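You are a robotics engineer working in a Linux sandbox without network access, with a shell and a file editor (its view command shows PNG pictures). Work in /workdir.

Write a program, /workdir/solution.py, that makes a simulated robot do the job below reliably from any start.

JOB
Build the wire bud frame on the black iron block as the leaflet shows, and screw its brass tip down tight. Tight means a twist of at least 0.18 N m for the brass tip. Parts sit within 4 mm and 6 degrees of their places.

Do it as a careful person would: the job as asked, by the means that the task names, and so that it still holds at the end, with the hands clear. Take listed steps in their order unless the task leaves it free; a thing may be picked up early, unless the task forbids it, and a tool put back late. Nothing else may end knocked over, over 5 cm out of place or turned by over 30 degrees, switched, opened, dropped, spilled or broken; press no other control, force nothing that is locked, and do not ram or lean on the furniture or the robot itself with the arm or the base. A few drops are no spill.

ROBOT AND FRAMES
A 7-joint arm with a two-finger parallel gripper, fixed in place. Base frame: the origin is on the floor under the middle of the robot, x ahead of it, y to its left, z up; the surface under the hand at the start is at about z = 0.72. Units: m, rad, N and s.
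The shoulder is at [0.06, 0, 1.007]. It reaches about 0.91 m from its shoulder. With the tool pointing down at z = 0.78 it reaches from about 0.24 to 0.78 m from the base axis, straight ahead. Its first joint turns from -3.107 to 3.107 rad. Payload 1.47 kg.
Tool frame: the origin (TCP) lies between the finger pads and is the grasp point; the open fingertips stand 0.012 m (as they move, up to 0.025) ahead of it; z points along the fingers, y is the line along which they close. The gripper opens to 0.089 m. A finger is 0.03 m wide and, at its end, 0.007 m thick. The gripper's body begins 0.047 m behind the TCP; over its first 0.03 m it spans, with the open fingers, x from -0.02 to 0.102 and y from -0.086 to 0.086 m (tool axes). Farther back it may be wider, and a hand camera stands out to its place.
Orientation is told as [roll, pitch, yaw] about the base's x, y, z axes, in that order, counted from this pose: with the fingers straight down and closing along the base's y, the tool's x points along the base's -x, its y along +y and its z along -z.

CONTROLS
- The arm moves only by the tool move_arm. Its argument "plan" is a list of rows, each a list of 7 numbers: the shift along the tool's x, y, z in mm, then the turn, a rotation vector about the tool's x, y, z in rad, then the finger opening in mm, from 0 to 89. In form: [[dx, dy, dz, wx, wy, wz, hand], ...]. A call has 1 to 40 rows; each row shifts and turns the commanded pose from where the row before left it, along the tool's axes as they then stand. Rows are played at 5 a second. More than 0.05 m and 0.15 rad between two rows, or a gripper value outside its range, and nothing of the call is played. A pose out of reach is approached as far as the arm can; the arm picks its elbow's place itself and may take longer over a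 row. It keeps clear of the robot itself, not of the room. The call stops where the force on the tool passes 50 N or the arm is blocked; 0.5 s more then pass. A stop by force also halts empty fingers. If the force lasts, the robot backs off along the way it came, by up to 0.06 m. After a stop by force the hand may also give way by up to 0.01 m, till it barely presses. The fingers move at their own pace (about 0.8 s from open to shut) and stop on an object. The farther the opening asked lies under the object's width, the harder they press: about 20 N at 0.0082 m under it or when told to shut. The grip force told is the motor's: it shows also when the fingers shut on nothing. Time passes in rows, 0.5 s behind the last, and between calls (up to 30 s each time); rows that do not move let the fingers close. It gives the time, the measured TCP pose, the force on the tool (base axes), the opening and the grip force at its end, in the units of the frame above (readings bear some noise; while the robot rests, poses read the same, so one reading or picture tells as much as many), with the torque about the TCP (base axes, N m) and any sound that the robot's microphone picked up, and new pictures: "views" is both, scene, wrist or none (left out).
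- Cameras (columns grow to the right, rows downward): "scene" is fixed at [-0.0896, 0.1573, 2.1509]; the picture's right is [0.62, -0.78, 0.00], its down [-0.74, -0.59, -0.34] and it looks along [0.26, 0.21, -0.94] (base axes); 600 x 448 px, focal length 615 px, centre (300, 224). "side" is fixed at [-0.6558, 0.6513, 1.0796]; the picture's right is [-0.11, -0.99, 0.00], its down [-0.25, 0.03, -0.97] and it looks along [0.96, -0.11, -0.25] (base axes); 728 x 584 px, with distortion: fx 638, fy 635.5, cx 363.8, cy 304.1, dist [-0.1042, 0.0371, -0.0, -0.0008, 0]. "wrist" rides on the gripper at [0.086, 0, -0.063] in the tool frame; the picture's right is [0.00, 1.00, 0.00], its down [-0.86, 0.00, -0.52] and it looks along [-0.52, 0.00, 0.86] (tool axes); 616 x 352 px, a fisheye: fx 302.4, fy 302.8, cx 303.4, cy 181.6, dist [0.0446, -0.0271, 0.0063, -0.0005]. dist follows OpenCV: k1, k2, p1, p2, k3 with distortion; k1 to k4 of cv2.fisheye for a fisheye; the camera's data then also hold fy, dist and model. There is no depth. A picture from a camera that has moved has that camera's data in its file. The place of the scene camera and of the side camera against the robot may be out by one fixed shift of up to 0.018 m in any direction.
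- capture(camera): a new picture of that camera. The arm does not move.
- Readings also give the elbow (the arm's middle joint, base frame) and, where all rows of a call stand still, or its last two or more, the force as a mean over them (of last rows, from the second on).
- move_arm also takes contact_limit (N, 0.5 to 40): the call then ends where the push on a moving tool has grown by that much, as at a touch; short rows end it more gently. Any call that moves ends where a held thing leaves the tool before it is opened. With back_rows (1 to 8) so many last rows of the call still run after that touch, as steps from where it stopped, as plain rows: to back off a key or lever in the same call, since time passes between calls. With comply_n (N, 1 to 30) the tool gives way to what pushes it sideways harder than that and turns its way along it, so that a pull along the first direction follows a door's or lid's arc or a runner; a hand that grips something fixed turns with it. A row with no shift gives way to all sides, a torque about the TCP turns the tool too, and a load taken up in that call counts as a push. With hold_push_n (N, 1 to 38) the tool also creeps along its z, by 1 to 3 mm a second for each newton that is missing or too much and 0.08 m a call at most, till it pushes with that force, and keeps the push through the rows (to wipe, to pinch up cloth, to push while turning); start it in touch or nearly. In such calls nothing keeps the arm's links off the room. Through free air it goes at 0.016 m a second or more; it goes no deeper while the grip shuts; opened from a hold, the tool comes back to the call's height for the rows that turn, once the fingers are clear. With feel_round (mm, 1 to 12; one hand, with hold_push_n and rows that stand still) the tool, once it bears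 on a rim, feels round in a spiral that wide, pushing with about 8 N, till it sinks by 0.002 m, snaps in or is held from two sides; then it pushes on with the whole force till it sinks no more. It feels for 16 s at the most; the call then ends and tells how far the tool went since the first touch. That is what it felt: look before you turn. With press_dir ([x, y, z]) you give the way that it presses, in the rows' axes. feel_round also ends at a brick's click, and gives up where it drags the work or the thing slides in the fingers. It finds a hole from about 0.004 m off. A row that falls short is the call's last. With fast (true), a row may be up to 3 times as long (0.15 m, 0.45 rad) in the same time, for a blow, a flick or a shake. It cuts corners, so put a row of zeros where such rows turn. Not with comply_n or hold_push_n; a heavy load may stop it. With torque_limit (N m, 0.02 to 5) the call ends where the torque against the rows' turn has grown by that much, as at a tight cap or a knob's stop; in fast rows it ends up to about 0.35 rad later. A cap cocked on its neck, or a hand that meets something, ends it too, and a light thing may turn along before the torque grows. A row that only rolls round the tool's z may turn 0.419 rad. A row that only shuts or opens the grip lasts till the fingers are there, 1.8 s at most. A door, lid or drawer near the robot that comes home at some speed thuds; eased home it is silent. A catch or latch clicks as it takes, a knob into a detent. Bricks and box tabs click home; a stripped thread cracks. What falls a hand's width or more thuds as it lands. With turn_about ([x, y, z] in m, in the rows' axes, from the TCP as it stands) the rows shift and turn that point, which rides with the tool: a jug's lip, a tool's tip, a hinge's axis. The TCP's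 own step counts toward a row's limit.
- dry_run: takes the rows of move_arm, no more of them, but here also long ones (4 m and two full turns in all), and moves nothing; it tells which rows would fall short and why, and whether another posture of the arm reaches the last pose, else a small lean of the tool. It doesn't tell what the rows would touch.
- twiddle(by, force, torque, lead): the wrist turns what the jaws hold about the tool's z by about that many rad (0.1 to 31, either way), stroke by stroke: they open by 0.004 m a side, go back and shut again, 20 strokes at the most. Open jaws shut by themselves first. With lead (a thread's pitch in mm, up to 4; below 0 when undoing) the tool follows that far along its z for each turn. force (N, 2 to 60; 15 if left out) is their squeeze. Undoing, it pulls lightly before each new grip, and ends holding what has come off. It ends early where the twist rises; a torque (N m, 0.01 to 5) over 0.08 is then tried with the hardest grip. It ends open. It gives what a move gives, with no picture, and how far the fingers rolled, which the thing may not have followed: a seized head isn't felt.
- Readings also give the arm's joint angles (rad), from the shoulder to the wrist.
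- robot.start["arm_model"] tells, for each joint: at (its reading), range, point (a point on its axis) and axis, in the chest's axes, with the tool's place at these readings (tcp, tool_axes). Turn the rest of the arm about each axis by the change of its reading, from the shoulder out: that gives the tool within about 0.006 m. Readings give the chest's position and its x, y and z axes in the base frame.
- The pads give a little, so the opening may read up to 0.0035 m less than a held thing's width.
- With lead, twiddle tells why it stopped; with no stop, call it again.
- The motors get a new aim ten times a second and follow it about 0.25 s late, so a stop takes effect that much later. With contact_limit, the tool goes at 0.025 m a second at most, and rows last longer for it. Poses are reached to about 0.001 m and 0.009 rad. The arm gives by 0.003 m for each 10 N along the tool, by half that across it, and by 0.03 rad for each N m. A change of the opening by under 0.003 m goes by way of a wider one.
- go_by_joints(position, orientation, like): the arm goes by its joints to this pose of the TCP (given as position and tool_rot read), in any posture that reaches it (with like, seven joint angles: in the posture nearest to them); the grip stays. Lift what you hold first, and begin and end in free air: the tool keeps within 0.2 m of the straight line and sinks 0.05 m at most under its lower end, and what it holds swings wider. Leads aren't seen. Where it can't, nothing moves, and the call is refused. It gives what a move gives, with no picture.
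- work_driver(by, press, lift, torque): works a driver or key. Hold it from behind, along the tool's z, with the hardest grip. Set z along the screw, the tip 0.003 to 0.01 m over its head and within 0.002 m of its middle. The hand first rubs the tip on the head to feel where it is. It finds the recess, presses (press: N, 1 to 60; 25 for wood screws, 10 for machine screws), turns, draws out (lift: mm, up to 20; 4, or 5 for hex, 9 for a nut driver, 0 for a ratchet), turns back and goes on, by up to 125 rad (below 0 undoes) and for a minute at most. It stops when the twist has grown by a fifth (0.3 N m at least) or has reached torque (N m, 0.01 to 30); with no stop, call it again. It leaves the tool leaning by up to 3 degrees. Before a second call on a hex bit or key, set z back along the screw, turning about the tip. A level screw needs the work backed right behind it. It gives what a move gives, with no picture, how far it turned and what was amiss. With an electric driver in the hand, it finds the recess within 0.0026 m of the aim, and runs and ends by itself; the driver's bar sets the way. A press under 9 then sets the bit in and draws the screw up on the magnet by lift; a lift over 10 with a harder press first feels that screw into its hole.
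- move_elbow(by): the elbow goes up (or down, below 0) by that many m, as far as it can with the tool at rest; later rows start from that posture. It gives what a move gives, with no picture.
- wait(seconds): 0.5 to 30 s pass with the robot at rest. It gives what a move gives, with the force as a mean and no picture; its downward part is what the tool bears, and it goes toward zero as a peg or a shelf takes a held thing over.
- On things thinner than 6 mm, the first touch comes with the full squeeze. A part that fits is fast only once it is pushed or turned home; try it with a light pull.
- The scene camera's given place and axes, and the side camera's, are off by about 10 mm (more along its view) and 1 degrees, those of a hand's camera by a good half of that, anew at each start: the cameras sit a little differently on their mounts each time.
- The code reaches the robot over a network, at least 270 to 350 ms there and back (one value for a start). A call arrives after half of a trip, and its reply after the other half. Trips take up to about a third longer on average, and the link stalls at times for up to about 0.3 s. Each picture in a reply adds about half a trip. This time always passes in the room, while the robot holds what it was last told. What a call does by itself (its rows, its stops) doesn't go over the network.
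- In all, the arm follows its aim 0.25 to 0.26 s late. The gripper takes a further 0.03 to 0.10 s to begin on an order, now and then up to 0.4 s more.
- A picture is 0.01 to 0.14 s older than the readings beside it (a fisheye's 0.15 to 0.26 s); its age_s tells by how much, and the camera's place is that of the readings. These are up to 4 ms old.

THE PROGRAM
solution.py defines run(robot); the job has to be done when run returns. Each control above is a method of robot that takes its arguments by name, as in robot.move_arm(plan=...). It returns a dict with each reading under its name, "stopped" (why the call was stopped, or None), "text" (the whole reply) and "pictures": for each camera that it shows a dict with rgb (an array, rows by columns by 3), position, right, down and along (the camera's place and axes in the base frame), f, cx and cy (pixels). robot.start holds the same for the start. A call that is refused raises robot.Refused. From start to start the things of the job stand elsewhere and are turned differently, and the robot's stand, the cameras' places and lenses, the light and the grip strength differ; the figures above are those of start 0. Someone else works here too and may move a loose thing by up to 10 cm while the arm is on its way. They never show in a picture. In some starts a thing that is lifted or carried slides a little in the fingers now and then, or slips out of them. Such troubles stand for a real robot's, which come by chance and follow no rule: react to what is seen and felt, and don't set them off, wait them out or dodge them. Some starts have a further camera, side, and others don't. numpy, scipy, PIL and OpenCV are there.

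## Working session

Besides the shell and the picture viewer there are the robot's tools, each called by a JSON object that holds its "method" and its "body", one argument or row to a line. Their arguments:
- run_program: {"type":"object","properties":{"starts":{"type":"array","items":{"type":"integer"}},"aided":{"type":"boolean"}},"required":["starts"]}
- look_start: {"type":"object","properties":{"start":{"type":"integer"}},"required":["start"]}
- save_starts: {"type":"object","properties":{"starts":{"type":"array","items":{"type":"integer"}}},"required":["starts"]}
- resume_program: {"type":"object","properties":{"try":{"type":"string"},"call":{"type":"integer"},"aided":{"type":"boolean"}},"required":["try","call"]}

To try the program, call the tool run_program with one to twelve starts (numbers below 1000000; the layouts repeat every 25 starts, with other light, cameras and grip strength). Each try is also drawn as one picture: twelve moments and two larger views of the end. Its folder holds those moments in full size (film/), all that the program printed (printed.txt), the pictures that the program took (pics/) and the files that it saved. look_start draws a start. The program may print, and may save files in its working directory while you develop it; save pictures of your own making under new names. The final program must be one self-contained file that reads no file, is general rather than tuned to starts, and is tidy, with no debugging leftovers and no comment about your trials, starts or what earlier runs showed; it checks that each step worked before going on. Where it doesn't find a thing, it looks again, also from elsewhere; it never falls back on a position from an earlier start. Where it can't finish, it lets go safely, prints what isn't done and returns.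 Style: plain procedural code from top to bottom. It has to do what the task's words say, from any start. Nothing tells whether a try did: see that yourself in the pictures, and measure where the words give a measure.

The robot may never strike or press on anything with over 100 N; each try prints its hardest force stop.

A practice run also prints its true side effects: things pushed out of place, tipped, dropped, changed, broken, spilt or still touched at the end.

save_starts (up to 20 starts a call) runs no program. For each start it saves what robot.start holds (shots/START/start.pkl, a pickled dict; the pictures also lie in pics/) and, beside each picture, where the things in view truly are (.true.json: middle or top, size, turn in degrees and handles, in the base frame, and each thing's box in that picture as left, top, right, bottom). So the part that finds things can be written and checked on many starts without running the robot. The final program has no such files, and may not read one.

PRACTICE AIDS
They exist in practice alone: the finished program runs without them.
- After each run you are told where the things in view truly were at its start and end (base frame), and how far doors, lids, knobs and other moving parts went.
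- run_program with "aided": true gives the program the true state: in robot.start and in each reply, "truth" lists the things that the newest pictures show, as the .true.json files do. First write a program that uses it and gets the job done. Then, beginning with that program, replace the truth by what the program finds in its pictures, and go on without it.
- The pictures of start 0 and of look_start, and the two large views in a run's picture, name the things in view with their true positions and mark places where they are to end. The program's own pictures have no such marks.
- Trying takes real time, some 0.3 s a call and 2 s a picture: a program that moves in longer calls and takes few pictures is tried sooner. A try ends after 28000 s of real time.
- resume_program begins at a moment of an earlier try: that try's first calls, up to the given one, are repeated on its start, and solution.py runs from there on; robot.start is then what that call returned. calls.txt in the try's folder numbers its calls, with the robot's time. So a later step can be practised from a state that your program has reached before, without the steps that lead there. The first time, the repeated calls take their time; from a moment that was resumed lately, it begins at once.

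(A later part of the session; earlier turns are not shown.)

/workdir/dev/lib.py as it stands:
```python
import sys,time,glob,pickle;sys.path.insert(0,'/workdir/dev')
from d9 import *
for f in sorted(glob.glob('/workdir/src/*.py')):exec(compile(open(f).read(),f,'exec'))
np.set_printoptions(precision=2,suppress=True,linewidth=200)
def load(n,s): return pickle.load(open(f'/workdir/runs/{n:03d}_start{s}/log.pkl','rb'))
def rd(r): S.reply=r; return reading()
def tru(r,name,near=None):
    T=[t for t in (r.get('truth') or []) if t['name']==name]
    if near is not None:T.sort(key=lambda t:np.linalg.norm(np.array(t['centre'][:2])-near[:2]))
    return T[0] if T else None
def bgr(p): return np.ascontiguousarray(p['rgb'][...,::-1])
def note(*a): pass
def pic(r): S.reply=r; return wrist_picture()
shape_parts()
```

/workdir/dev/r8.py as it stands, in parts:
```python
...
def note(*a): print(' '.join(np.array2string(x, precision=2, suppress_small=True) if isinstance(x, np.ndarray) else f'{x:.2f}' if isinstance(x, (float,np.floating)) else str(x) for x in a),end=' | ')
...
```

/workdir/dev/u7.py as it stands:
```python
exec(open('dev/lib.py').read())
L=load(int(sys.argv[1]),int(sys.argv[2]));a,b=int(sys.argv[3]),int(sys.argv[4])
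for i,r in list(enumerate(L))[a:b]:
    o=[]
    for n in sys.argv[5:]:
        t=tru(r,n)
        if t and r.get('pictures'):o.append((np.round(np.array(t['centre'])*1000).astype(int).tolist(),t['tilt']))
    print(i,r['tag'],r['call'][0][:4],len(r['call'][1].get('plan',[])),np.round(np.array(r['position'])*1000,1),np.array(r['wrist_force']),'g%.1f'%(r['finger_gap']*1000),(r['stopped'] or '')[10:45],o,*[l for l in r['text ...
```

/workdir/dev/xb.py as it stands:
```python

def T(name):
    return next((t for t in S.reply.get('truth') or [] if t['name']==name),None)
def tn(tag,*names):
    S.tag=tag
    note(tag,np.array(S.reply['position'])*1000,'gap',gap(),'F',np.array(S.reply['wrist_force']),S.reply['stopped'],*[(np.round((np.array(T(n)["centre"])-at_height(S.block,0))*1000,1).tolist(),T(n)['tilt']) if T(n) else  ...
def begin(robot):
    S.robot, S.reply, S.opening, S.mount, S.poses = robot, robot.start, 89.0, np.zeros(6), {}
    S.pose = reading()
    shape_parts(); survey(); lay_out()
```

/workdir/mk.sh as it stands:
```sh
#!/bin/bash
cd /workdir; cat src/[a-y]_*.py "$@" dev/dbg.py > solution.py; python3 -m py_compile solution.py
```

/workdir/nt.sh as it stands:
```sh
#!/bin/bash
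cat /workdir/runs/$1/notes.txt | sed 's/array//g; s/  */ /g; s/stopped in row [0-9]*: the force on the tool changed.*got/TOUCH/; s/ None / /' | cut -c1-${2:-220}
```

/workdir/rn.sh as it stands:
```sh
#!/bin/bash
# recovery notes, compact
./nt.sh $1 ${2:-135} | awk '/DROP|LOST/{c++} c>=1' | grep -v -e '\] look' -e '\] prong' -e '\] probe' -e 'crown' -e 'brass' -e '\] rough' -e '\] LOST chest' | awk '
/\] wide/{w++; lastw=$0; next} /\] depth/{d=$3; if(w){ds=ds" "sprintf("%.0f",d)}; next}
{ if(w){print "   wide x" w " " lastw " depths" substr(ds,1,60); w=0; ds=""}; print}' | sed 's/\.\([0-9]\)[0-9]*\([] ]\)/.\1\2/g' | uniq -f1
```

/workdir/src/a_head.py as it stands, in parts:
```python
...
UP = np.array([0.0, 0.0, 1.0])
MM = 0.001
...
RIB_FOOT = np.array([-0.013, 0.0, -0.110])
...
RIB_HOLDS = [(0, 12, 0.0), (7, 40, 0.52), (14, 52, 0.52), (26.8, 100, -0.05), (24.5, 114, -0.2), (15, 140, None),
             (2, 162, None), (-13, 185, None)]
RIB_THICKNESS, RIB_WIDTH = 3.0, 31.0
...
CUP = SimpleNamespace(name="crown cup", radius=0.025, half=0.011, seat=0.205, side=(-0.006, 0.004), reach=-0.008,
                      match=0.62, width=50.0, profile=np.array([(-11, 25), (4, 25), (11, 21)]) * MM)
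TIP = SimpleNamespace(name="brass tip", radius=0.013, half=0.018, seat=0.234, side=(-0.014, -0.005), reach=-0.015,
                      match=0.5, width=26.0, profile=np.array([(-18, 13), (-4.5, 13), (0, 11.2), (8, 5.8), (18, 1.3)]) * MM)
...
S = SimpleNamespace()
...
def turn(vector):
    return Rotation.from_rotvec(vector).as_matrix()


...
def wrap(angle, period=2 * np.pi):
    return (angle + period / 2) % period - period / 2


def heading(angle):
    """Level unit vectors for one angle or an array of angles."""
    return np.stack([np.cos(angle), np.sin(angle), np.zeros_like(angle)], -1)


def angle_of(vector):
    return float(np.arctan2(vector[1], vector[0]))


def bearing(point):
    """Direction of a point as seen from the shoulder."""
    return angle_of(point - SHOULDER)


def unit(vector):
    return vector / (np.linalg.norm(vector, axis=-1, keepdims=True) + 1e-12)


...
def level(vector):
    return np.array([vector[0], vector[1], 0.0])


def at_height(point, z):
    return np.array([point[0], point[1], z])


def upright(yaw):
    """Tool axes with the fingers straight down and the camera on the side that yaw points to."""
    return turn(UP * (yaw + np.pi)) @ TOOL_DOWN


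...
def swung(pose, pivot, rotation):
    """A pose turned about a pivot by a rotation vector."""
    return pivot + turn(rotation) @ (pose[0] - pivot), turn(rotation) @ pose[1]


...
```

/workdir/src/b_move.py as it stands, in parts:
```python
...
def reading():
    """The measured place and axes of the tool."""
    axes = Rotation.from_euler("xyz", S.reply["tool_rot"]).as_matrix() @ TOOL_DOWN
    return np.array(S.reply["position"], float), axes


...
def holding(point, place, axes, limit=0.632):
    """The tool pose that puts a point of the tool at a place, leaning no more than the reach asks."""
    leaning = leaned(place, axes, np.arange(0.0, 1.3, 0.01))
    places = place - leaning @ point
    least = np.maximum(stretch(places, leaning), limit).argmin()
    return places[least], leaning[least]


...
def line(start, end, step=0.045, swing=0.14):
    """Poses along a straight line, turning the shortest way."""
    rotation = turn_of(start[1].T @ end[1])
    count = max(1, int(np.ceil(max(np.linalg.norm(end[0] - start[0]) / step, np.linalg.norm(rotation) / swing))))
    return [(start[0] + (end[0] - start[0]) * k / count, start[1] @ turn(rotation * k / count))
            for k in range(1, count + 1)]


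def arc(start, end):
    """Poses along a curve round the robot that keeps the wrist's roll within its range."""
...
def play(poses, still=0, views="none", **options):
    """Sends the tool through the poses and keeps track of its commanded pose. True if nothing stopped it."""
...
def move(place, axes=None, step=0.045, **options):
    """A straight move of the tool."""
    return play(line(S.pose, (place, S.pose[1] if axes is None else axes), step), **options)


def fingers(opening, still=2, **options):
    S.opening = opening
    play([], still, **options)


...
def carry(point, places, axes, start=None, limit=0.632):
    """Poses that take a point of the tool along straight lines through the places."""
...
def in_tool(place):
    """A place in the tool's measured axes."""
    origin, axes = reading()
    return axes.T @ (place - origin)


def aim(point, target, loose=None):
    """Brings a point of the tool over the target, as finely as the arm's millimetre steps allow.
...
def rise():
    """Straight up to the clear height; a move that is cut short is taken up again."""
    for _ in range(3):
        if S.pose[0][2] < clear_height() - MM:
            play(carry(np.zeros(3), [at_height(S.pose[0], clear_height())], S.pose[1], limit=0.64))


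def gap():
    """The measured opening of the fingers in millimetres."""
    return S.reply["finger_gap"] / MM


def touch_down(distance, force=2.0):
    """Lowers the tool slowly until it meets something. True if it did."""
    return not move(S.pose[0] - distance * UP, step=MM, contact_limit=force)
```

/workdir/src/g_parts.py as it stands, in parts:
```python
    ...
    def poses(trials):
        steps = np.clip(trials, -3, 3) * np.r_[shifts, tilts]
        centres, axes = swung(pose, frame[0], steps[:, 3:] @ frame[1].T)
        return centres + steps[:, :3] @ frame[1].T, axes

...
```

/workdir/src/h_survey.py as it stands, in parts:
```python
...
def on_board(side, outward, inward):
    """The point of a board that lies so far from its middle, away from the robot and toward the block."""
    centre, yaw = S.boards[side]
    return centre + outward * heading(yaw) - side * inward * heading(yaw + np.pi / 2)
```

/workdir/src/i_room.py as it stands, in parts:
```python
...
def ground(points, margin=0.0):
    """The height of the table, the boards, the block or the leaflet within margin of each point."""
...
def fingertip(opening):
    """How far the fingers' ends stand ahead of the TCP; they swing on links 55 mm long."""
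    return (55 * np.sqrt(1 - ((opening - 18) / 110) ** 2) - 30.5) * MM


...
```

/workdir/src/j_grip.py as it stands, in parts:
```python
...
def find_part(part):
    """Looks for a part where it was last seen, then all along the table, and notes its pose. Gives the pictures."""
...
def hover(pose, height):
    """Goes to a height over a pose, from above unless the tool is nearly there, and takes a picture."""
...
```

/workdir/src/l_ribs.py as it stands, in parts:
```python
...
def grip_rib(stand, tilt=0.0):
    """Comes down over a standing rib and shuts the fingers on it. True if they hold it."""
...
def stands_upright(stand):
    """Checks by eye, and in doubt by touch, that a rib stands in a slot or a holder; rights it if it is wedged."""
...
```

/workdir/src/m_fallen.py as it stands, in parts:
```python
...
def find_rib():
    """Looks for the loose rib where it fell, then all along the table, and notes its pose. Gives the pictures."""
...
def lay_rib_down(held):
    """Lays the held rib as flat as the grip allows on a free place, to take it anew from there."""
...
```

```bash
cd /workdir && sed -i "s/-e '\\\\] rough'/-e '\\\\] rough' -e 'hover rib' -e 'plan rib 3.0 cost 1[0-9][0-9]'/" rn.sh; ./rn.sh 026_start132 | tail -n +34 | grep -v 'plan rib'; echo; ./rn.sh 026_start129| head -8;  echo;  ./rn.sh 026_start135 | grep -v 'ribstereo' | awk '!/plan rib/||!p{print} {p=/plan rib/}'; echo; ./rn.sh 026_start142| awk '!/plan rib/||!p{print} {p=/plan rib/}'
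```

```text
[59|154] DROP 4 17 23
[77|222] ribsearch 0.3 [747.7 -80.0 771.7] [ 0.7 0.5 -0.3]
[79|244] ribstereo 0.3 [747.8 -80. 771.7] [ 0.7 0.5 -0.3] [ 0.6 -0.6 0.4]
[83|262] ribsearch 0.2 [755.5 65.9 725.4] [-0.9 0.0 -0.1]
[87|296] ribsearch 0.1 [762.1 83.1 714.2] [-0.9 0.0 -0.1]
[91|333] ribsearch 0.3 [747.5 -79.4 771.3 ] [ 0.7 0.5 -0.3]
[93|357] ribstereo 0.3 [747.5 -79.5 771.3 ] [ 0.7 0.5 -0.3] [ 0.6 -0.6 0.4]
[97|375] ribsearch 0.1 [707.8 265.1 722.0] [-1. 0.0 -0.0]

[61|157] DROP 4 16 25
[79|226] ribsearch 0.7 [688.7 -12.3 722.8] [ 0. 0.0 -1. ]
[81|249] plan rib 31.0 cost 21.1 11.6 gap [0.3] lean -0.3 0.2 roll 1.013
[81|249] stand 0.8 [592.0 -20.4 725.4] [False, False, False, False]
[81|249] plan rib 31.0 cost 21.1 11.6 gap [0.3] lean -0.3 0.2 roll 1.013
[88|270] touch [ 0.8 0.1 -1.4] [-0.3 0.6 0.1]
[90|273] shut 19.0 [0.8 0.3 3.7] [1.9 0.4 4.0]
[94|284] plan rib 31.0 cost 122.3 115.8 gap [2.5] lean -0.3 0.2 roll 0.983
[94|284] stand 1.1 [533.5 -3.9 725.4] [False, False, False]
[94|284] make room [612.3 5.4 725.4]
[113|334] plan rib 31.0 cost 7.5 4.5 gap [0.3] lean 0.0 0.0 roll 0.859
[113|334] stand 1.3 [533.5 -3.9 725.4] [False, False, False]
[113|334] plan rib 31.0 cost 7.5 4.5 gap [0.3] lean 0.0 0.0 roll 0.859
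[119|355] touch [ 1.4 -0.7 0.3] [-0.7 1. 1.4]
[121|358] shut 18.9 [ 1.4 -0.6 2. ] [ 0.3 -0.7 3.1]
[125|370] plan rib 31.0 cost 14.3 9.4 gap [0.3] lean 0.2 0.2 roll 1.116
[125|370] stand 1.3 [533.5 -3.9 725.4] [False, False, False]
[125|370] plan rib 31.0 cost 14.3 9.4 gap [0.3] lean 0.2 0.2 roll 1.116
[131|392] touch [-0.5 0.7 -1.4] [-0.1 0.1 0. ]
[133|396] shut 18.8 [-0.6 -0.6 3.5] [1.2 0.6 4.4]
[137|409] plan rib 31.0 cost 16.2 9.3 gap [0.3] lean 0.2 0.2 roll 1.127
[137|409] stand 1.3 [533.5 -3.9 725.4] [False, False, False]
[137|409] plan rib 31.0 cost 16.2 9.3 gap [0.3] lean 0.2 0.2 roll 1.127
[143|431] touch [ 0.7 0.7 -1.2] [ 0.3 -0.1 0.5]
[145|434] shut 17.6 [-0.7 -0.2 4.2] [0.5 0.6 3.8]
[149|446] plan rib 31.0 cost 10.1 6.3 gap [0.3] lean 0.1 0.0 roll 0.935
[149|446] stand 1.1 [533.5 -3.9 725.4] [False, False, False]
[149|446] plan rib 31.0 cost 10.1 6.3 gap [0.3] lean 0.1 0.0 roll 0.935
[156|471] touch [ 0.4 -1.5 -0.2] [-0.3 0.8 -0.2]
[158|474] shut 19.3 [-0.5 0.3 1.3] [-0.2 0.4 3.9]
[162|486] plan rib 31.0 cost 6.8 3.3 gap [0.3] lean 0.0 0.0 roll 0.923
[162|486] stand 1.1 [533.5 -3.9 725.4] [False, False, False]
[162|486] plan rib 31.0 cost 6.8 3.3 gap [0.3] lean 0.0 0.0 roll 0.923
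[168|508] touch [ 0.6 -0.7 -1.5] [ 0.1 -0.5 0. ]
[170|511] shut 19.1 [-0.2 -0.3 3.4] [ 1.5 -0.5 4.5]
[174|524] plan rib 31.0 cost 6.1 2.5 gap [0.3] lean 0.0 0.0 roll 0.984
[174|524] stand 1.1 [533.5 -3.9 725.4] [False, False, False]
[174|524] plan rib 31.0 cost 6.1 2.5 gap [0.3] lean 0.0 0.0 roll 0.984
[180|547] touch [-4.3 0.9 -1.4] [0.3 0.2 1.5]
[181|548] MISSED [-5.8 1.2 0.6] None
[185|560] plan rib 31.0 cost 8.2 4.1 gap [0.3] lean 0.0 0.0 roll 0.983
[185|560] stand 1.1 [533.5 -3.9 725.4] [False, False, False]
[185|560] plan rib 31.0 cost 8.2 4.1 gap [0.3] lean 0.0 0.0 roll 0.983
[191|582] touch [ 1.2 -1.5 -1.4 ] [-0.7 0.4 0. ]
[193|585] shut 19.6 [-0.4 1.1 3.1] [ 1.9 -0.2 4.7 ]
[197|597] plan rib 31.0 cost 7.6 4.1 gap [0.3] lean 0.0 0.0 roll 1.004
[197|597] stand 1.1 [533.5 -3.9 725.4] [False, False, False]
[197|597] plan rib 31.0 cost 7.6 4.1 gap [0.3] lean 0.0 0.0 roll 1.004
[203|619] touch [ 3.3 1.1 -1.4] [ 0.4 -0.1 0.2]
[205|622] shut 18.8 [ 0.8 -1.1 1.4] [4.4 1.3 4.9]
[209|633] plan rib 31.0 cost 7.1 3.6 gap [0.3] lean 0.0 0.0 roll 1.001
[209|633] stand 1.1 [533.5 -3.9 725.4] [False, False, False]
[209|633] plan rib 31.0 cost 7.1 3.6 gap [0.3] lean 0.0 0.0 roll 1.001
[216|656] touch [ 0.0 2.8 -1.1] [-0.6 -0.4 0.8]
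[218|659] shut 18.9 [-0.6 -0.1 0.1] [0.4 3.7 4.8]
[222|672] plan rib 31.0 cost 5.5 2.2 gap [0.3] lean 0.0 0.0 roll 1.006
[222|672] stand 1.1 [533.5 -3.9 725.4] [False, False, False]
[222|672] plan rib 31.0 cost 5.5 2.2 gap [0.3] lean 0.0 0.0 roll 1.006
[229|696] touch [-0.3 -1.6 -1.5] [-0.4 0.1 0.4]
[231|699] shut 32.9 [0. 3.5 0.2] [-0.1 -0.9 0.6]
[232|703] LOST loose [0.7292, -0.0459, 1.1]
[242|730] ribsearch 0.7 [714.7 -33.6 725.6 ] [-0.1 0.0 -0.9]
[244|752] plan rib 31.0 cost 7.8 5.0 gap [0.3] lean 0.0 0.0 roll 1.104
[244|752] stand 1.3 [533.5 -3.9 725.4] [False, False, False]
[244|752] plan rib 31.0 cost 7.8 5.0 gap [0.3] lean 0.0 0.0 roll 1.104
[250|772] touch [-0.7 -0.0 -0.6] [-0.5 -0.4 1.1]
[252|775] shut 18.9 [0.6 0. 2.6] [0.8 0.2 4.2]
[256|787] plan rib 31.0 cost 8.4 5.4 gap [0.3] lean 0.1 0.1 roll 1.105
[256|787] stand 1.1 [533.5 -3.9 725.4] [False, False, False]
[256|787] plan rib 31.0 cost 8.4 5.4 gap [0.3] lean 0.1 0.1 roll 1.105
[262|810] touch [ 1.9 1.3 -0.4] [-0.2 -0.5 0. ]
[264|813] shut 18.2 [ 0.1 -0.4 4.4] [3.1 0.9 4.9]
[268|825] plan rib 31.0 cost 7.5 4.7 gap [0.3] lean 0.1 0.0 roll 1.128
[268|825] stand 1.1 [533.5 -3.9 725.4] [False, False, False]
[268|825] plan rib 31.0 cost 7.5 4.7 gap [0.3] lean 0.1 0.0 roll 1.128
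[274|846] touch [-3.2 0.5 -0.6] [0.7 0.4 0.6]
[276|848] shut 18.3 [0.8 0. 4. ] [-2.5 1.8 4.7]
[280|861] plan rib 31.0 cost 6.9 3.7 gap [0.3] lean 0.0 0.0 roll 1.071
[280|861] stand 1.1 [533.5 -3.9 725.4] [False, False, False]
[280|861] plan rib 31.0 cost 6.9 3.7 gap [0.3] lean 0.0 0.0 roll 1.071
[286|883] touch [ 0.4 -0.0 -1.1] [0. 0.2 0.2]
[288|886] shut 19.2 [0.3 0.2 2.8] [ 0.7 -0.1 3.4]
[292|898] plan rib 31.0 cost 115.7 113.2 gap [2.5] lean 0.1 0.1 roll 0.995
[292|898] UNFINISHED a rib has fallen where the hand cannot take it

[44|121] DROP 3 16 28
[61|190] ribsearch 0.4 [508.0 21.3 743.5] [-0.4 0.0 0.8]
[63|213] ribstereo 0.5 [508.1 21.3 743.4] [-0.4 0.0 0.8] [-0.1 -0.9 -0.0]
[63|213] plan rib 31.0 cost 2.0 0.2 gap [2.5] lean 0.0 0.4 roll -1.862
[63|213] stand 0.9 [562.8 56.9 725.8] [False, False]
[63|213] plan rib 31.0 cost 2.0 0.2 gap [2.5] lean 0.0 0.4 roll -1.862
[69|243] shut 32.5 [-0.4 0.4 0.7] [ 0.9 0.1 -1.2]
[70|247] heldrib 0.5 [-0.4 -1.1 0.5] [2.3 0.5 0.4] 32.500
[70|247] stand 1.3 [562.8 56.9 725.8] [False, False]
[71|255] heldrib 0.4 [ 0.1 -0.1 -1.0] [-1.3 0.7 0.7] 32.500
   wide x21 [150|373] wide 2 3.6 sag 0.9 depths 3 2 0 4 0 0 0 0 1 1 1 1 1 1 2 2 2 2 3 3
[151|375] LOST loose [0.5291, 0.0664, 0.8]
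[161|404] ribsearch 0.6 [607.3 128.8 741.8 ] [-0.0 0.2 0.9]
[163|429] ribstereo 0.7 [607.3 128.8 741.7] [-0.0 0.2 0.9] [ 0.7 0.6 -0.1]
[163|429] plan rib 31.0 cost 26.9 23.1 gap [2.5] lean 0.3 0.2 roll 0.710
[163|429] stand 100.0 []
[163|429] plan rib 31.0 cost 26.9 23.1 gap [2.5] lean 0.3 0.2 roll 0.710
[171|457] touch [-1.3 0.0 -3.8] [ 0. 0.7 -0.5]
[173|460] shut 35.0 [ 2.2 -3. 0.2] [-1.0 -2.3 0.2]
[177|473] ribstereo 0.7 [599.0 129.8 741.6] [-0.0 0.2 0.9] [ 0.6 0.7 -0.1]
[177|473] plan rib 31.0 cost 27.5 25.8 gap [0.3] lean 0.0 0.2 roll -1.867
[177|473] stand 100.0 []
[177|473] plan rib 31.0 cost 27.5 25.8 gap [0.3] lean 0.0 0.2 roll -1.867
[185|498] shut 34.0 [-3.6 0.5 8.3] [ 1.9 1.0 -0.6]
[186|502] heldrib 0.2 [-0.2 1.7 -1.3] [ 0.5 -0.6 -2.7] 34.000
[186|502] stand 100.0 []
[187|506] laydown 10.3 5.3 [634.5 219.5 732.8] [-0. -0. 1.] [-0.0 1. 0. ]
[197|532] ribstereo 0.7 [632.7 214.9 730.3] [ 0.0 -0.0 1. ] [-0.0 1. 0.0]
[197|532] plan rib 31.0 cost 25.4 23.3 gap [2.5] lean -0.3 0.2 roll 1.471
[197|532] stand 100.0 []
[197|532] make room [557.6 239.4 728.8]
[232|599] UNFINISHED a rib does not stand upright
```

```bash
cd /workdir && f(){ ./rn.sh $1 120 | grep -v 'ribstereo' | awk '!/plan rib/||!p{print} {p=/plan rib/}' | awk '/\] stand/{if(q){next}} /plan rib/{if(q){next}; } {print} /plan rib/{q=0} /\] stand/{q=1} /shut|MISSED|room|held/{q=0}' | sed 's/^\[\([0-9]*\)|[0-9]*\]/\1/; s/, False//g'; }; f 026_start128 | head -50; echo;  f 026_start134 | grep -v -e 'plan rib' -e touch | head -70
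```

```text
74 DROP 5 12 35
92 ribsearch 0.7 [293.2 637.4 736.2 ] [0.1 0.0 0.9]
94 plan rib 31.0 cost 5.6 3.3 gap [0.3] lean 0.1 0.1 roll -1.199
94 stand 2.4 [266.5 422.9 726.1] [False]
100 touch [-0.2 0.7 -1.6] [ 0.3 -0.2 0.5]
102 shut 32.6 [-1.1 0.4 0.4] [-0.4 0.3 0.8]
103 heldrib 0.5 [-0.0 1.7 -0.3] [-0.4 0.6 0.8 ] 32.600
103 stand 2.2 [266.5 422.9 726.1] [False]
104 heldrib 0.5 [-1.2 -0.3 0.5] [0.6 0.3 0.8] 32.600
   wide x11 [151|387] wide 2 1.2 sag 0.2 depths 0 -0 -1 -1 -1 -0 -0 1 2 3 5 -2 24
204 DROP 7 9 30
215 ribsearch 0.1 [646.3 517.0 722.6] [-0.0 0.1 -0.9]
219 ribsearch 0.1 [580.8 179.3 751.5] [-0.5 0.5 -0.5]
223 ribsearch 0.1 [490.2 207.0 725.2] [ 0.1 0.1 -0.9]
227 ribsearch 0.2 [527.1 228.8 740.3] [ 0.7 -0.7 0. ]
231 ribsearch 0.2 [465.6 626.1 745.4] [-0.6 -0.5 0.5 ]
235 ribsearch 0.3 [253.4 445.7 752.4] [-0.0 0. 1. ]
237 plan rib 31.0 cost 26.4 24.1 gap [0.3] lean -0.2 0.1 roll -1.813
237 stand 100.0 []
237 make room [270.0 483.6 726.1]
341 plan rib 31.0 cost 30.2 28.0 gap [0.3] lean -0.4 0.3 roll -1.711
341 stand 100.0 []
341 make room [255.7 454.0 726.1]
462 laydown 21.2 19.9 [498.8 385.0 819.9 ] [-0.3 -0.8 -0.3] [ 0.4 -0.4 0.7]
476 ribsearch 0.5 [247.7 437.1 751.6] [-0. -0. 1.]
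478 plan rib 31.0 cost 28.1 25.8 gap [0.3] lean -0.2 0.1 roll -1.731
478 stand 100.0 []
478 make room [266.5 422.9 726.1]
486 plan rib 31.0 cost 13.9 9.3 gap [0.3] lean 0.0 0.0 roll 0.967
486 stand 1.1 [270.0 483.6 726.1] [False]
493 touch [-1.1 -0.6 -2.3] [-0.7 0.1 0.1]
495 shut 19.0 [0.5 1. 1.8] [-0.9 -0.6 0.7]
503 ribsearch 0.5 [230.8 429.5 749.8 ] [-0.0 0.3 0.9]
505 plan rib 31.0 cost 114.0 112.6 gap [2.5] lean 0.0 0.3 roll 1.403
505 stand 100.0 []
505 make room [330.7 480.1 726.1]
542 UNFINISHED a rib does not stand upright

63 DROP 4 6 23
83 ribsearch 0.1 [371.2 330.8 727.4] [ 0.6 0.6 -0.2]
87 ribsearch 0.6 [418.3 421.1 753.0] [ 0.0 0.0 -1. ]
89 stand 1.7 [398.0 431.3 726.2] [False]
100 shut 32.6 [-0.7 0.6 2.4] [0.3 0.5 0.3 ]
101 heldrib 0.4 [ 2.2 0.8 -0.8] [-1.0 -0.2 -0.3] 32.600
101 stand 100.0 []
102 laydown 8.4 5.7 [575.1 391.4 752.6] [ 0.3 0.3 -0.8] [ 0.7 -0.7 0. ]
112 make room [540.5 320. 729.2]
138 stand 1.2 [398.0 431.3 726.2] [False]
144 MISSED [-0.0 0.4 9.0] None
147 stand 1.2 [398.0 431.3 726.2] [False]
155 shut 18.7 [0.3 0.1 4.5] [1.8 0.8 3.3]
159 stand 100.0 []
168 MISSED [ 0.3 -0.2 9.3] None
171 stand 1.2 [398.0 431.3 726.2] [False]
179 shut 18.2 [ 0.1 -1.3 3.2] [0.8 1.6 3.1]
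183 stand 1.2 [398.0 431.3 726.2] [False]
191 shut 18.4 [0.3 1.2 3. ] [ 0.7 -0.0 3.3]
195 stand 1.0 [398.0 431.3 726.2] [False]
203 shut 18.2 [-0.2 -0.5 3.8] [0.9 0.1 3.0]
207 stand 1.2 [398.0 431.3 726.2] [False]
215 shut 18.6 [ 0.6 -0.7 4.7] [ 0.3 -0.2 3.2]
219 stand 100.0 []
231 shut 32.9 [0.4 0.9 0.1] [ 1.2 -0.4 3.7]
232 heldrib 0.2 [1.9 2.6 1.5] [-0.1 -1.6 0.3] 32.900
232 stand 100.0 []
233 laydown 3.9 3.2 [575.1 391.4 733.2] [ 0. 0. -1.] [ 0.7 -0.7 0. ]
251 shut 18.3 [0.4 0. 4.9] [1.6 0.4 3.2 ]
255 stand 1.2 [398.0 431.3 726.2] [False]
263 shut 18.8 [-0.1 -0.4 3.9] [0.3 0.1 3.1]
267 stand 1.1 [398.0 431.3 726.2] [False]
275 shut 18.4 [-0.3 -1.2 4.4] [0.9 0.2 3.4]
279 stand 1.1 [398.0 431.3 726.2] [False]
287 shut 18.6 [-0.4 -0.2 4. ] [1.5 0.7 3.2]
291 stand 1.0 [398.0 431.3 726.2] [False]
299 shut 18.4 [ 0.1 -0.4 3.4] [1.0 0.1 3.0]
303 stand 100.0 []
318 shut 32.9 [0.3 0. 0. ] [-1.7 0.1 0.5]
319 heldrib 0.2 [ 0.6 1.3 -0.3] [-0.3 0.1 0.7] 32.900
319 stand 100.0 []
320 laydown 3.9 3.2 [575.1 391.4 733.2] [ 0. 0. -1.] [ 0.7 -0.7 0. ]
338 shut 18.9 [-0.5 0.3 3.1] [0.3 0.6 3.1]
342 stand 1.1 [398.0 431.3 726.2] [False]
350 shut 18.4 [ 0.8 -0.1 3.1] [0.8 0.8 2.9]
354 stand 1.0 [398.0 431.3 726.2] [False]
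362 shut 19.2 [-0.3 -0.1 2.7] [1.2 1.4 3.1]
366 stand 1.1 [398.0 431.3 726.2] [False]
374 shut 18.4 [-0.2 -0.6 4.4] [1.1 1.3 3.2]
378 stand 1.1 [398.0 431.3 726.2] [False]
386 shut 19.4 [0.7 0.7 3. ] [1.4 1.2 3.0]
390 stand 1.1 [398.0 431.3 726.2] [False]
398 shut 19.2 [-0.3 -0.3 4.3] [1.1 0.4 3.2]
402 stand 1.1 [398.0 431.3 726.2] [False]
408 MISSED [ 0.6 -0.1 -8.2] None
411 stand 1.1 [398.0 431.3 726.2] [False]
422 shut 28.5 [-0.8 0.1 2.4] [0.7 0.0 0.2]
423 heldrib 0.5 [ 0.7 0.8 -0.0] [-2.4 -0.6 2.8] 28.500
423 stand 100.0 []
424 laydown 9.7 8.7 [575.1 391.4 764.8] [ 0.3 -0.3 -0.8] [0.7 0.7 0. ]
438 ribsearch 0.6 [578.3 386.6 741.3] [-0.1 -0.1 -0.9]
446 shut 30.2 [0.3 0.5 0.4] [-0.0 0.5 0.5]
447 heldrib 0.5 [ 1.2 -0.1 0.2] [0.1 0.1 0.6] 30.200
447 stand 0.9 [398.0 431.3 726.2] [False]
448 heldrib 0.4 [-0.7 0.1 0.5] [ 0.1 -0.1 0.1] 30.200
   wide x1 [453|1407] wide 0 0.0 sag 0.8 depths 24
466 DROP 6 16 36
483 ribsearch 0.2 [409.0 732.4 742.5] [-0.5 -0.7 0.4]
487 ribsearch 0.6 [245.9 698.8 739.7] [-0.1 -0.1 -0.9]
489 stand 100.0 []
```

```bash
cd /workdir && cat > dev/x12.py <<'EOF'

def find_small_parts():
    for part in (CUP, TIP):
        if part.name not in S.poses:
            find_part(part)
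def trial(kind,hold,lean=0.0,push=3.0):
    find_rib()
    pose=S.poses['rib']
    o,u,slant=hold
    point = pose[0] + pose[1] @ (RIB_FOOT + np.array([o, 0, u]) * MM)
    along=unit(level(pose[1] @ [np.sin(slant), 0, np.cos(slant)]))
    if abs(wrap(angle_of(along)-bearing(point)))>2.0: along=-along
    axes=np.stack([along,np.cross(-UP,along),-UP],1)@turn([0,lean,0])
    g=float(ground(point))
    S.opening=45.0
    corner=at_height(point,g)
    place=corner+(0.015*np.sign(lean))*axes[:,0]-fingertip(45)*axes[:,2]
    hover((place,axes),0.04)
    move(place+0.006*UP,axes,still=2); aim(np.zeros(3),place)
    touch_down(0.012); z0=reading()[0][2]-place[2]; f0=S.reply['wrist_force'][2]
    if kind=='push':
        play([],4,hold_push_n=push); z1=reading()[0][2]-place[2]
        fingers(19.0,5,hold_push_n=push)
    elif kind=='plain':
        z1=z0; fingers(19.0,3)
    S.pose=(reading()[0],S.pose[1])
    z2=reading()[0][2]-place[2]; g2=gap(); f2=S.reply['wrist_force'][2]
    ok=move(S.pose[0]+0.04*UP,step=0.008,still=3,views='wrist'); g3=gap()
    t=min([t for t in S.reply['truth'] if t['name']=='wire rib'],key=lambda t:np.linalg.norm(np.array(t['centre'])-pose[0]))
    if g3>25:
        play(line(S.pose,swung(S.pose,S.pose[0],axes[:,1]*0.3))+line(swung(S.pose,S.pose[0],axes[:,1]*0.3),S.pose),still=2); 
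    g4=gap()
    note('TRIAL',kind,u,lean,push,'rib z',(pose[0][2]-g)*1000,'n',abs(pose[1][2,1]),'z',np.array([z0,z1,z2])*1000,'f',f0,f2,'gaps',np.array([g2,g3,g4]),t['centre'][2],t['tilt'])
    if g4>25: move(S.pose[0]-0.04*UP,contact_limit=2.0)
    fingers(45.0); rise()
def run(robot):
    begin(robot); find_small_parts()
    src=S.holders[0]; stands_upright(src); grip_rib(src); src.filled=False
    foot=in_tool(src.foot)*[1,0,1]; S.rib_width=RIB_THICKNESS
    play(line(S.pose, (S.pose[0] + 0.024 * UP, S.pose[1]), 0.008))
    lay_rib_down((foot - upright(0.0).T @ RIB_FOOT, upright(0.0).T))
    mid,foot=RIB_HOLDS[3],RIB_HOLDS[0]
    for a in (('plain',mid),('push',mid),('push',mid,0.0,8.0),('plain',foot),('push',foot),('push',mid,0.3,5.0),('push',mid,-0.3,5.0),('push',RIB_HOLDS[4],0.0,5.0),('push',RIB_HOLDS[2],0.0,5.0),('push',mid,0.0,15.0)):
        trial(*a)
EOF
./mk.sh dev/xb.py dev/x12.py
```

```text
(no output)
```

{"method": "run_program", "body": {
  "starts": [128,129],
  "aided": true
}}

```text
start 128: the program ran to its end; ended at 597 s after 183 calls; force stops 0; side effects: none; picture: runs/027_start128/film.png
truly, at the start (base frame, m): iron block middle [0.298, 0.452, 0.848], turned -138.0 degrees; wire rib middle [0.23, 0.587, 0.846], turned 45.0 degrees; wire rib middle [0.2, 0.616, 0.846], turned 45.0 degrees; wire rib middle [0.171, 0.646, 0.846], turned 45.0 degrees; wire rib middle [0.141, 0.676, 0.846], turned 45.0 degrees; wire rib middle [0.41, 0.385, 0.846], turned 45.0 degrees; wire rib middle [0.44, 0.355, 0.846], turned 45.0 degrees; wire rib middle [0.469, 0.325, 0.846], turned 45.0 degrees; wire rib middle [0.499, 0.295, 0.846], turned 45.0 degrees; woven wire band middle [0.064, 0.765, 0.74], turned -45.0 degrees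; large twisted hoop middle [0.587, 0.218, 0.744], turned -45.0 degrees; small twisted hoop middle [0.064, 0.765, 0.744], turned -45.0 degrees; crown cup middle [0.507, 0.455, 0.738], turned 151.0 degrees; brass tip middle [0.763, 0.152, 0.738], turned 43.0 degrees; parts board middle [0.127, 0.701, 0.733], turned -45.0 degrees; long piece of binding wire middle [0.328, 0.674, 0.721]
truly, at the end (base frame, m): iron block middle [0.298, 0.452, 0.848], turned -138.0 degrees; wire rib middle [0.58, 0.464, 0.724], turned -116.0 degrees; wire rib middle [0.2, 0.617, 0.846], turned 45.0 degrees; wire rib middle [0.17, 0.646, 0.846], turned 45.0 degrees; wire rib middle [0.141, 0.676, 0.846], turned 45.0 degrees; wire rib middle [0.413, 0.38, 0.846], turned 45.0 degrees; wire rib middle [0.442, 0.351, 0.846], turned 45.0 degrees; wire rib middle [0.472, 0.321, 0.846], turned 45.0 degrees; wire rib middle [0.502, 0.291, 0.846], turned 45.0 degrees; woven wire band middle [0.064, 0.765, 0.74], turned -45.0 degrees; large twisted hoop middle [0.586, 0.218, 0.744], turned -45.0 degrees; small twisted hoop middle [0.064, 0.765, 0.744], turned -45.0 degrees; crown cup middle [0.505, 0.456, 0.737], turned 149.0 degrees; brass tip middle [0.763, 0.152, 0.738], turned 43.0 degrees; wire S-hook middle [0.649, 0.426, 0.722], turned 68.0 degrees; kinked length of wire middle [0.654, 0.529, 0.721]

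start 129: the program ran to its end; ended at 516 s after 175 calls; force stops 0; side effects: none; picture: runs/027_start129/film.png
truly, at the start (base frame, m): iron block middle [0.594, 0.02, 0.848], turned -90.0 degrees; wire rib middle [0.551, 0.169, 0.846], turned -2.0 degrees; wire rib middle [0.553, 0.211, 0.846], turned -2.0 degrees; wire rib middle [0.554, 0.253, 0.846], turned -2.0 degrees; wire rib middle [0.556, 0.295, 0.846], turned -2.0 degrees; wire rib middle [0.563, -0.11, 0.846], turned -1.0 degrees; wire rib middle [0.563, -0.152, 0.846], turned -1.0 degrees; wire rib middle [0.562, -0.194, 0.846], turned -1.0 degrees; wire rib middle [0.561, -0.236, 0.846], turned -1.0 degrees; woven wire band middle [0.568, 0.412, 0.74], turned -92.0 degrees; large twisted hoop middle [0.567, -0.352, 0.744], turned -91.0 degrees; small twisted hoop middle [0.568, 0.412, 0.744], turned -92.0 degrees; crown cup middle [0.58, -0.528, 0.731], turned -71.0 degrees; brass tip middle [0.46, -0.533, 0.738], turned 49.0 degrees; long piece of binding wire middle [0.709, 0.145, 0.721]
truly, at the end (base frame, m): iron block middle [0.594, 0.02, 0.848], turned -90.0 degrees; wire rib middle [0.711, -0.151, 0.727], turned 27.0 degrees; wire rib middle [0.553, 0.211, 0.846], turned -2.0 degrees; wire rib middle [0.554, 0.253, 0.846], turned -2.0 degrees; wire rib middle [0.556, 0.295, 0.846], turned -2.0 degrees; wire rib middle [0.563, -0.108, 0.846], turned -1.0 degrees; wire rib middle [0.563, -0.15, 0.846], turned -1.0 degrees; wire rib middle [0.562, -0.192, 0.846], turned -1.0 degrees; wire rib middle [0.561, -0.234, 0.846], turned -1.0 degrees; woven wire band middle [0.568, 0.412, 0.74], turned -92.0 degrees; large twisted hoop middle [0.567, -0.352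, 0.744], turned -91.0 degrees; small twisted hoop middle [0.568, 0.412, 0.744], turned -92.0 degrees; crown cup middle [0.58, -0.528, 0.731], turned -71.0 degrees; brass tip middle [0.46, -0.533, 0.738], turned 49.0 degrees; wire S-hook middle [0.779, -0.258, 0.722], turned 33.0 degrees; kinked length of wire middle [0.859, -0.193, 0.721]
```

```bash
cd /workdir && for s in 128 129; do ./nt.sh 027_start$s 200 | grep -e TRIAL -e laydown -e Error -e Unfin | sed 's/\.\([0-9][0-9]\)[0-9]*/.\1/g'; done
```

```text
[25|102] laydown 22.24 19.40 [597.97 413.08 807.49] [ 0.79 -0.09 0.6 ] [-0.49 0.49 0.72]
[48|200] TRIAL plain 100 0.00 3.00 rib z 4.36 n 1.00 z [2.43 2.43 3.83] f 0.40 1.70 gaps [32.7 32.7 32.7] 0.76 91
[63|242] TRIAL push 100 0.00 3.00 rib z 4.60 n 1.00 z [7.33 2.43 3.23] f 0.30 3.30 gaps [32.6 32.6 32.6] 0.76 91
[77|283] TRIAL push 100 0.00 8.00 rib z 4.31 n 1.00 z [2.63 1.13 3.03] f 0.30 8.10 gaps [32.9 32.9 32.9] 0.75 91
[92|322] TRIAL plain 12 0.00 3.00 rib z 4.60 n 1.00 z [0.73 0.73 2.13] f 0.20 2.10 gaps [33.1 33.1 33.1] 0.76 91
[106|361] TRIAL push 12 0.00 3.00 rib z 4.53 n 1.00 z [0.63 0.63 3.03] f 1.90 3.10 gaps [32.9 32.9 32.9] 0.76 91
[120|402] TRIAL push 100 0.30 5.00 rib z 4.60 n 0.99 z [0.62 0.42 2.02] f -0.20 6.10 gaps [30. 30. 30.] 0.76 91
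[134|443] TRIAL push 100 -0.30 5.00 rib z 4.26 n 1.00 z [0.82 0.72 2.02] f -0.40 5.50 gaps [30.2 30.2 30.2] 0.76 88
[147|480] TRIAL push 114 0.00 5.00 rib z 4.31 n 1.00 z [2.43 1.53 3.73] f 0.60 6.20 gaps [30. 30. 30.] 0.75 91
[160|514] TRIAL push 52 0.00 5.00 rib z 4.17 n 1.00 z [3.63 2.53 4.33] f 0.50 5.30 gaps [32.6 32.6 19.2] 0.76 91
[180|590] TRIAL push 100 0.00 15.00 rib z 4.44 n 1.00 z [0.73 0.53 1.83] f 1.90 14.50 gaps [32.9 32.9 32.9] 0.75 91
[23|95] laydown 20.42 19.47 [ 715.47 -174.85 807.11] [ 0.51 0.61 -0.6 ] [0.01 0.7 0.72]
[50|193] TRIAL plain 100 0.00 3.00 rib z 7.08 n 0.99 z [1.11 1.11 2.31] f 0.60 2.90 gaps [32.3 32.3 32.3] 0.76 87
[64|231] TRIAL push 100 0.00 3.00 rib z 7.40 n 0.99 z [1.11 1.01 2.31] f 0.10 3.00 gaps [32.4 32.4 32.4] 0.76 87
[79|270] TRIAL push 100 0.00 8.00 rib z 7.43 n 0.99 z [1.21 1.01 2.31] f 0.80 6.30 gaps [32.3 32.3 32.3] 0.76 87
[90|302] TRIAL plain 12 0.00 3.00 rib z 7.77 n 0.99 z [4.01 4.01 7.01] f 2.00 1.70 gaps [19.1 19.1 19.1] 0.72 87
[102|333] TRIAL push 12 0.00 3.00 rib z 7.10 n 0.99 z [4.01 3.61 6.81] f 0.00 1.50 gaps [19.2 19.2 19.2] 0.72 87
[114|363] TRIAL push 100 0.30 5.00 rib z 7.75 n 0.99 z [3.4 1. 3.2] f 0.20 5.00 gaps [30.7 19.2 19.2] 0.72 88
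[127|397] TRIAL push 100 -0.30 5.00 rib z 7.46 n 0.99 z [16.3 12. 9.8] f 0.20 4.40 gaps [19.5 19.3 19.3] 0.72 88
[139|430] TRIAL push 114 0.00 5.00 rib z 7.52 n 0.99 z [5.51 1.11 2.51] f -0.60 4.40 gaps [29.7 29.7 29.7] 0.76 88
[155|470] TRIAL push 52 0.00 5.00 rib z 7.62 n 0.99 z [1.11 1.01 2.41] f 0.70 5.80 gaps [32.3 32.3 32.3] 0.76 88
[172|509] TRIAL push 100 0.00 15.00 rib z 8.15 n 0.99 z [4.61 1.31 2.51] f 0.90 14.60 gaps [32.8 32.8 32.8] 0.75 87
```

```bash
cd /workdir && python3 - <<'EOF'
s=open('dev/x12.py').read()
s=s.replace("def trial(kind,hold,lean=0.0,push=3.0):","def trial(kind,hold,lean=0.0,push=3.0,to=None):")
s=s.replace("    if g4>25: move(","""    if to is not None:
        held=(axes.T@(pose[0]-(place+z2*UP)),axes.T@pose[1])
        want=heading(S.boards[-1][1]+np.pi/2); cur=unit(level(pose[1][:,2])); a=wrap(angle_of(want)-angle_of(cur),np.pi)
        ax=turn(UP*a)@axes
        play(carry(np.zeros(3),[at_height(S.pose[0],1.05)],axes)); play(arc(S.pose,holding(held[0],at_height(to,1.03),ax)))
        play(carry(held[0],[to+0.04*UP],ax)); S.poses['rib']=(to,ax@held[1]); S.fallen=to
    if g4>25: move(""")
a=s.index("    for a in ((")
s=s[:a]+"""    trial('push',mid,0.0,5.0,on_board(-1,0.06,0.11)+0.002*UP)
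    for a in (('plain',mid),('push',mid),('push',mid,0.0,8.0),('plain',foot),('push',foot),('push',mid,0.15,5.0),('push',RIB_HOLDS[4],0.0,5.0),('push',mid,0.0,15.0),('push',mid,0.5,5.0)):
        trial(*a)
"""
open('dev/x12.py','w').write(s)
EOF
./mk.sh dev/xb.py dev/x12.py; python3 dev/u7.py 27 128 24 42 | cut -c1-140
```

```text
24 closed move 7 [ 231.1  582.4 1169.2] [0. 0. 0.] g2.6  []
25 laydown move 22 [ 572.7  448.5 1169.2] [-0.8  0.3  0.4] g2.6  []
26 laydown move 9 [571.5 448.4 889.5] [-1.3  0.1 -0.2] g2.6  []
27 laydown move 1 [571.7 447.3 850.4] [-0.4 -0.5 -0.1] g2.6  row 1: the force on the tool chang []
28 backoff move 3 [571.6 447.5 850.6] [-0.4  0.2  0.1] g14.9  []
29 backoff move 3 [554.4 464.6 875.2] [0.7 0.5 0.1] g14.9  []
30 backoff move 5 [ 556.   464.  1066.1] [ 0.9 -0.6 -0.3] g14.9  []
31 backoff move 21 [ 554.3  465.2 1066.4] [-0.3 -0.1 -0.1] g14.9  []
32 backoff go_b 0 [ 554.1  465.1 1067.8] [-0.1 -0.5  0.3] g14.9  []
33 ribstereo move 9 [ 576.6  450.8 1018.5] [ 0.5 -0.1  0. ] g9.8  []
34 ribstereo move 21 [ 621.3  353.  1017.1] [-0.1  0.5 -0.7] g9.8  []
35 ribsearch move 34 [ 517.6  449.1 1019.6] [ 0.2 -0.7 -1. ] g9.8  []
36 ribsearch move 13 [ 551.1  522.6 1017.9] [-0.5  0.5 -1.3] g9.8  []
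37 ribsearch move 14 [ 655.5  440.6 1017.8] [0.2 0.  0. ] g9.8  []
38 ribsearch move 13 [ 677.4  333.3 1018. ] [-0.3 -0.5 -0.9] g9.8  []
39 ribstereo move 5 [ 624.7  342.6 1017.8] [0.2 0.4 0.2] g9.8  []
40 ribstereo move 21 [ 528.6  502.  1018.7] [ 0.4 -0.1  0. ] g9.8  []
41 ribstereo move 8 [ 569.9  422.2 1037.7] [-0.5 -0.2 -0.2] g44.7  []
```

{"method": "run_program", "body": {
  "starts": [128,129],
  "aided": true
}}

```text
start 128: the program ran to its end; ended at 573 s after 179 calls; force stops 1, the hardest at 50 N; side effects: none; picture: runs/028_start128/film.png
truly, at the start (base frame, m): iron block middle [0.298, 0.452, 0.848], turned -138.0 degrees; wire rib middle [0.23, 0.587, 0.846], turned 45.0 degrees; wire rib middle [0.2, 0.616, 0.846], turned 45.0 degrees; wire rib middle [0.171, 0.646, 0.846], turned 45.0 degrees; wire rib middle [0.141, 0.676, 0.846], turned 45.0 degrees; wire rib middle [0.41, 0.385, 0.846], turned 45.0 degrees; wire rib middle [0.44, 0.355, 0.846], turned 45.0 degrees; wire rib middle [0.469, 0.325, 0.846], turned 45.0 degrees; wire rib middle [0.499, 0.295, 0.846], turned 45.0 degrees; woven wire band middle [0.064, 0.765, 0.74], turned -45.0 degrees; large twisted hoop middle [0.587, 0.218, 0.744], turned -45.0 degrees; small twisted hoop middle [0.064, 0.765, 0.744], turned -45.0 degrees; crown cup middle [0.507, 0.455, 0.738], turned 151.0 degrees; brass tip middle [0.763, 0.152, 0.738], turned 43.0 degrees; parts board middle [0.127, 0.701, 0.733], turned -45.0 degrees; long piece of binding wire middle [0.328, 0.674, 0.721]
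truly, at the end (base frame, m): iron block middle [0.298, 0.452, 0.848], turned -138.0 degrees; wire rib middle [0.578, 0.445, 0.727], turned -129.0 degrees; wire rib middle [0.2, 0.617, 0.846], turned 45.0 degrees; wire rib middle [0.17, 0.646, 0.846], turned 45.0 degrees; wire rib middle [0.141, 0.676, 0.846], turned 45.0 degrees; wire rib middle [0.432, 0.409, 0.846], turned 40.0 degrees; wire rib middle [0.459, 0.377, 0.846], turned 40.0 degrees; wire rib middle [0.485, 0.345, 0.846], turned 40.0 degrees; wire rib middle [0.513, 0.313, 0.846], turned 40.0 degrees; woven wire band middle [0.064, 0.765, 0.74], turned -45.0 degrees; large twisted hoop middle [0.59, 0.232, 0.744], turned -50.0 degrees; small twisted hoop middle [0.064, 0.765, 0.744], turned -45.0 degrees; crown cup middle [0.522, 0.475, 0.74], turned 134.0 degrees; brass tip middle [0.763, 0.152, 0.738], turned 43.0 degrees; wire S-hook middle [0.662, 0.448, 0.722], turned 79.0 degrees; parts board middle [0.539, 0.293, 0.733], turned -50.0 degrees

start 129: the program ran to its end; ended at 533 s after 181 calls; force stops 0; side effects: none; picture: runs/028_start129/film.png
truly, at the start (base frame, m): iron block middle [0.594, 0.02, 0.848], turned -90.0 degrees; wire rib middle [0.551, 0.169, 0.846], turned -2.0 degrees; wire rib middle [0.553, 0.211, 0.846], turned -2.0 degrees; wire rib middle [0.554, 0.253, 0.846], turned -2.0 degrees; wire rib middle [0.556, 0.295, 0.846], turned -2.0 degrees; wire rib middle [0.563, -0.11, 0.846], turned -1.0 degrees; wire rib middle [0.563, -0.152, 0.846], turned -1.0 degrees; wire rib middle [0.562, -0.194, 0.846], turned -1.0 degrees; wire rib middle [0.561, -0.236, 0.846], turned -1.0 degrees; woven wire band middle [0.568, 0.412, 0.74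], turned -92.0 degrees; large twisted hoop middle [0.567, -0.352, 0.744], turned -91.0 degrees; small twisted hoop middle [0.568, 0.412, 0.744], turned -92.0 degrees; crown cup middle [0.58, -0.528, 0.731], turned -71.0 degrees; brass tip middle [0.46, -0.533, 0.738], turned 49.0 degrees; long piece of binding wire middle [0.709, 0.145, 0.721]
truly, at the end (base frame, m): iron block middle [0.594, 0.02, 0.848], turned -90.0 degrees; wire rib middle [0.634, -0.153, 0.73], turned 13.0 degrees; wire rib middle [0.553, 0.211, 0.846], turned -2.0 degrees; wire rib middle [0.554, 0.253, 0.846], turned -2.0 degrees; wire rib middle [0.556, 0.295, 0.846], turned -2.0 degrees; wire rib middle [0.562, -0.11, 0.846], turned -1.0 degrees; wire rib middle [0.561, -0.145, 0.846], turned -1.0 degrees; wire rib middle [0.562, -0.194, 0.846], turned -1.0 degrees; wire rib middle [0.56, -0.229, 0.846], turned -1.0 degrees; woven wire band middle [0.568, 0.412, 0.74], turned -92.0 degrees; large twisted hoop middle [0.567, -0.348, 0.744], turned -91.0 degrees; small twisted hoop middle [0.568, 0.412, 0.744], turned -92.0 degrees; crown cup middle [0.58, -0.528, 0.731], turned -71.0 degrees; brass tip middle [0.46, -0.533, 0.738], turned 49.0 degrees; parts board middle [0.568, -0.268, 0.733], turned -91.0 degrees; wire S-hook middle [0.76, -0.26, 0.722], turned 25.0 degrees
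```

```bash
cd /workdir && for s in 128 129; do ./nt.sh 028_start$s 200 | grep -e TRIAL -e Error -e Unfin | sed 's/\.\([0-9][0-9]\)[0-9]*/.\1/g'; done
```

```text
[49|205] TRIAL push 100 0.00 5.00 rib z 4.38 n 1.00 z [2.71 2.31 3.61] f 0.90 4.80 gaps [32.6 32.6 32.6] 0.75 91
[70|286] TRIAL plain 100 0.00 3.00 rib z 19.07 n 0.95 z [ 9.71 9.71 11.21] f -0.40 2.10 gaps [31.6 19.3 19.3] 0.75 87
[82|319] TRIAL push 100 0.00 3.00 rib z 22.04 n 0.85 z [ 9.81 9.81 11.61] f 2.30 1.10 gaps [17.8 20.1 20.1] 0.74 87
[94|352] TRIAL push 100 0.00 8.00 rib z 9.07 n 0.99 z [ 9.11 8.91 11.81] f 0.60 2.10 gaps [18.8 18.8 18.8] 0.72 89
[108|386] TRIAL plain 12 0.00 3.00 rib z 8.82 n 0.98 z [ 9.51 9.51 10.21] f 2.00 4.00 gaps [18.9 18.9 18.9] 0.72 89
[121|422] TRIAL push 12 0.00 3.00 rib z 8.88 n 0.98 z [9.91 9.81 7.31] f 2.10 2.80 gaps [18.5 18.5 18.5] 0.72 90
[134|457] TRIAL push 100 0.15 5.00 rib z 7.17 n 0.99 z [ 9.73 9.53 11.43] f 2.40 3.80 gaps [18.4 18.6 18.6] 0.72 90
[149|494] TRIAL push 114 0.00 5.00 rib z 7.48 n 0.99 z [ 9.81 9.71 11.41] f 1.80 5.60 gaps [18.8 18.8 18.8] 0.72 90
[161|528] TRIAL push 100 0.00 15.00 rib z 7.69 n 0.99 z [ 9.91 9.71 11.51] f 1.30 14.80 gaps [19.8 18.8 18.8] 0.72 89
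[177|568] TRIAL push 100 0.50 5.00 rib z 8.72 n 0.98 z [ 9.82 9.72 11.12] f 1.10 4.50 gaps [19.2 19.4 19.4] 0.72 89
[48|196] TRIAL push 100 0.00 5.00 rib z 6.69 n 0.99 z [0.36 0.36 1.86] f 1.50 3.80 gaps [32.4 32.4 32.4] 0.76 87
[65|238] TRIAL plain 100 0.00 3.00 rib z 9.73 n 0.98 z [5.96 5.96 7.96] f -0.20 2.90 gaps [18.7 18.7 18.7] 0.73 87
[81|279] TRIAL push 100 0.00 3.00 rib z 9.39 n 0.98 z [1.16 0.56 1.76] f 0.50 2.30 gaps [32. 32. 32.] 0.77 87
[96|319] TRIAL push 100 0.00 8.00 rib z 8.98 n 0.98 z [0.46 0.16 1.96] f 0.50 7.90 gaps [32. 32. 32.] 0.77 86
[109|353] TRIAL plain 12 0.00 3.00 rib z 8.68 n 0.98 z [0.66 0.66 1.76] f 0.30 2.50 gaps [33.1 33.1 32.5] 0.77 86
[125|394] TRIAL push 12 0.00 3.00 rib z 1.82 n 0.99 z [0.56 0.46 1.86] f 0.20 5.10 gaps [33.1 33.1 33.1] 0.76 90
[142|434] TRIAL push 100 0.15 5.00 rib z 1.22 n 1.00 z [0.58 0.38 4.98] f 0.90 4.30 gaps [18.2 18.2 18.2] 0.73 90
[154|465] TRIAL push 114 0.00 5.00 rib z 1.50 n 1.00 z [0.76 0.56 5.26] f 0.00 4.20 gaps [18.8 18.4 18.4] 0.73 90
[165|495] TRIAL push 100 0.00 15.00 rib z 1.73 n 1.00 z [ 0.66 -0.04 1.76] f 1.40 15.00 gaps [31.9 18.5 18.5] 0.73 90
[179|528] TRIAL push 100 0.50 5.00 rib z 2.21 n 1.00 z [7.86 6.06 5.66] f 1.40 4.40 gaps [18.7 18.7 18.7] 0.73 90
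```

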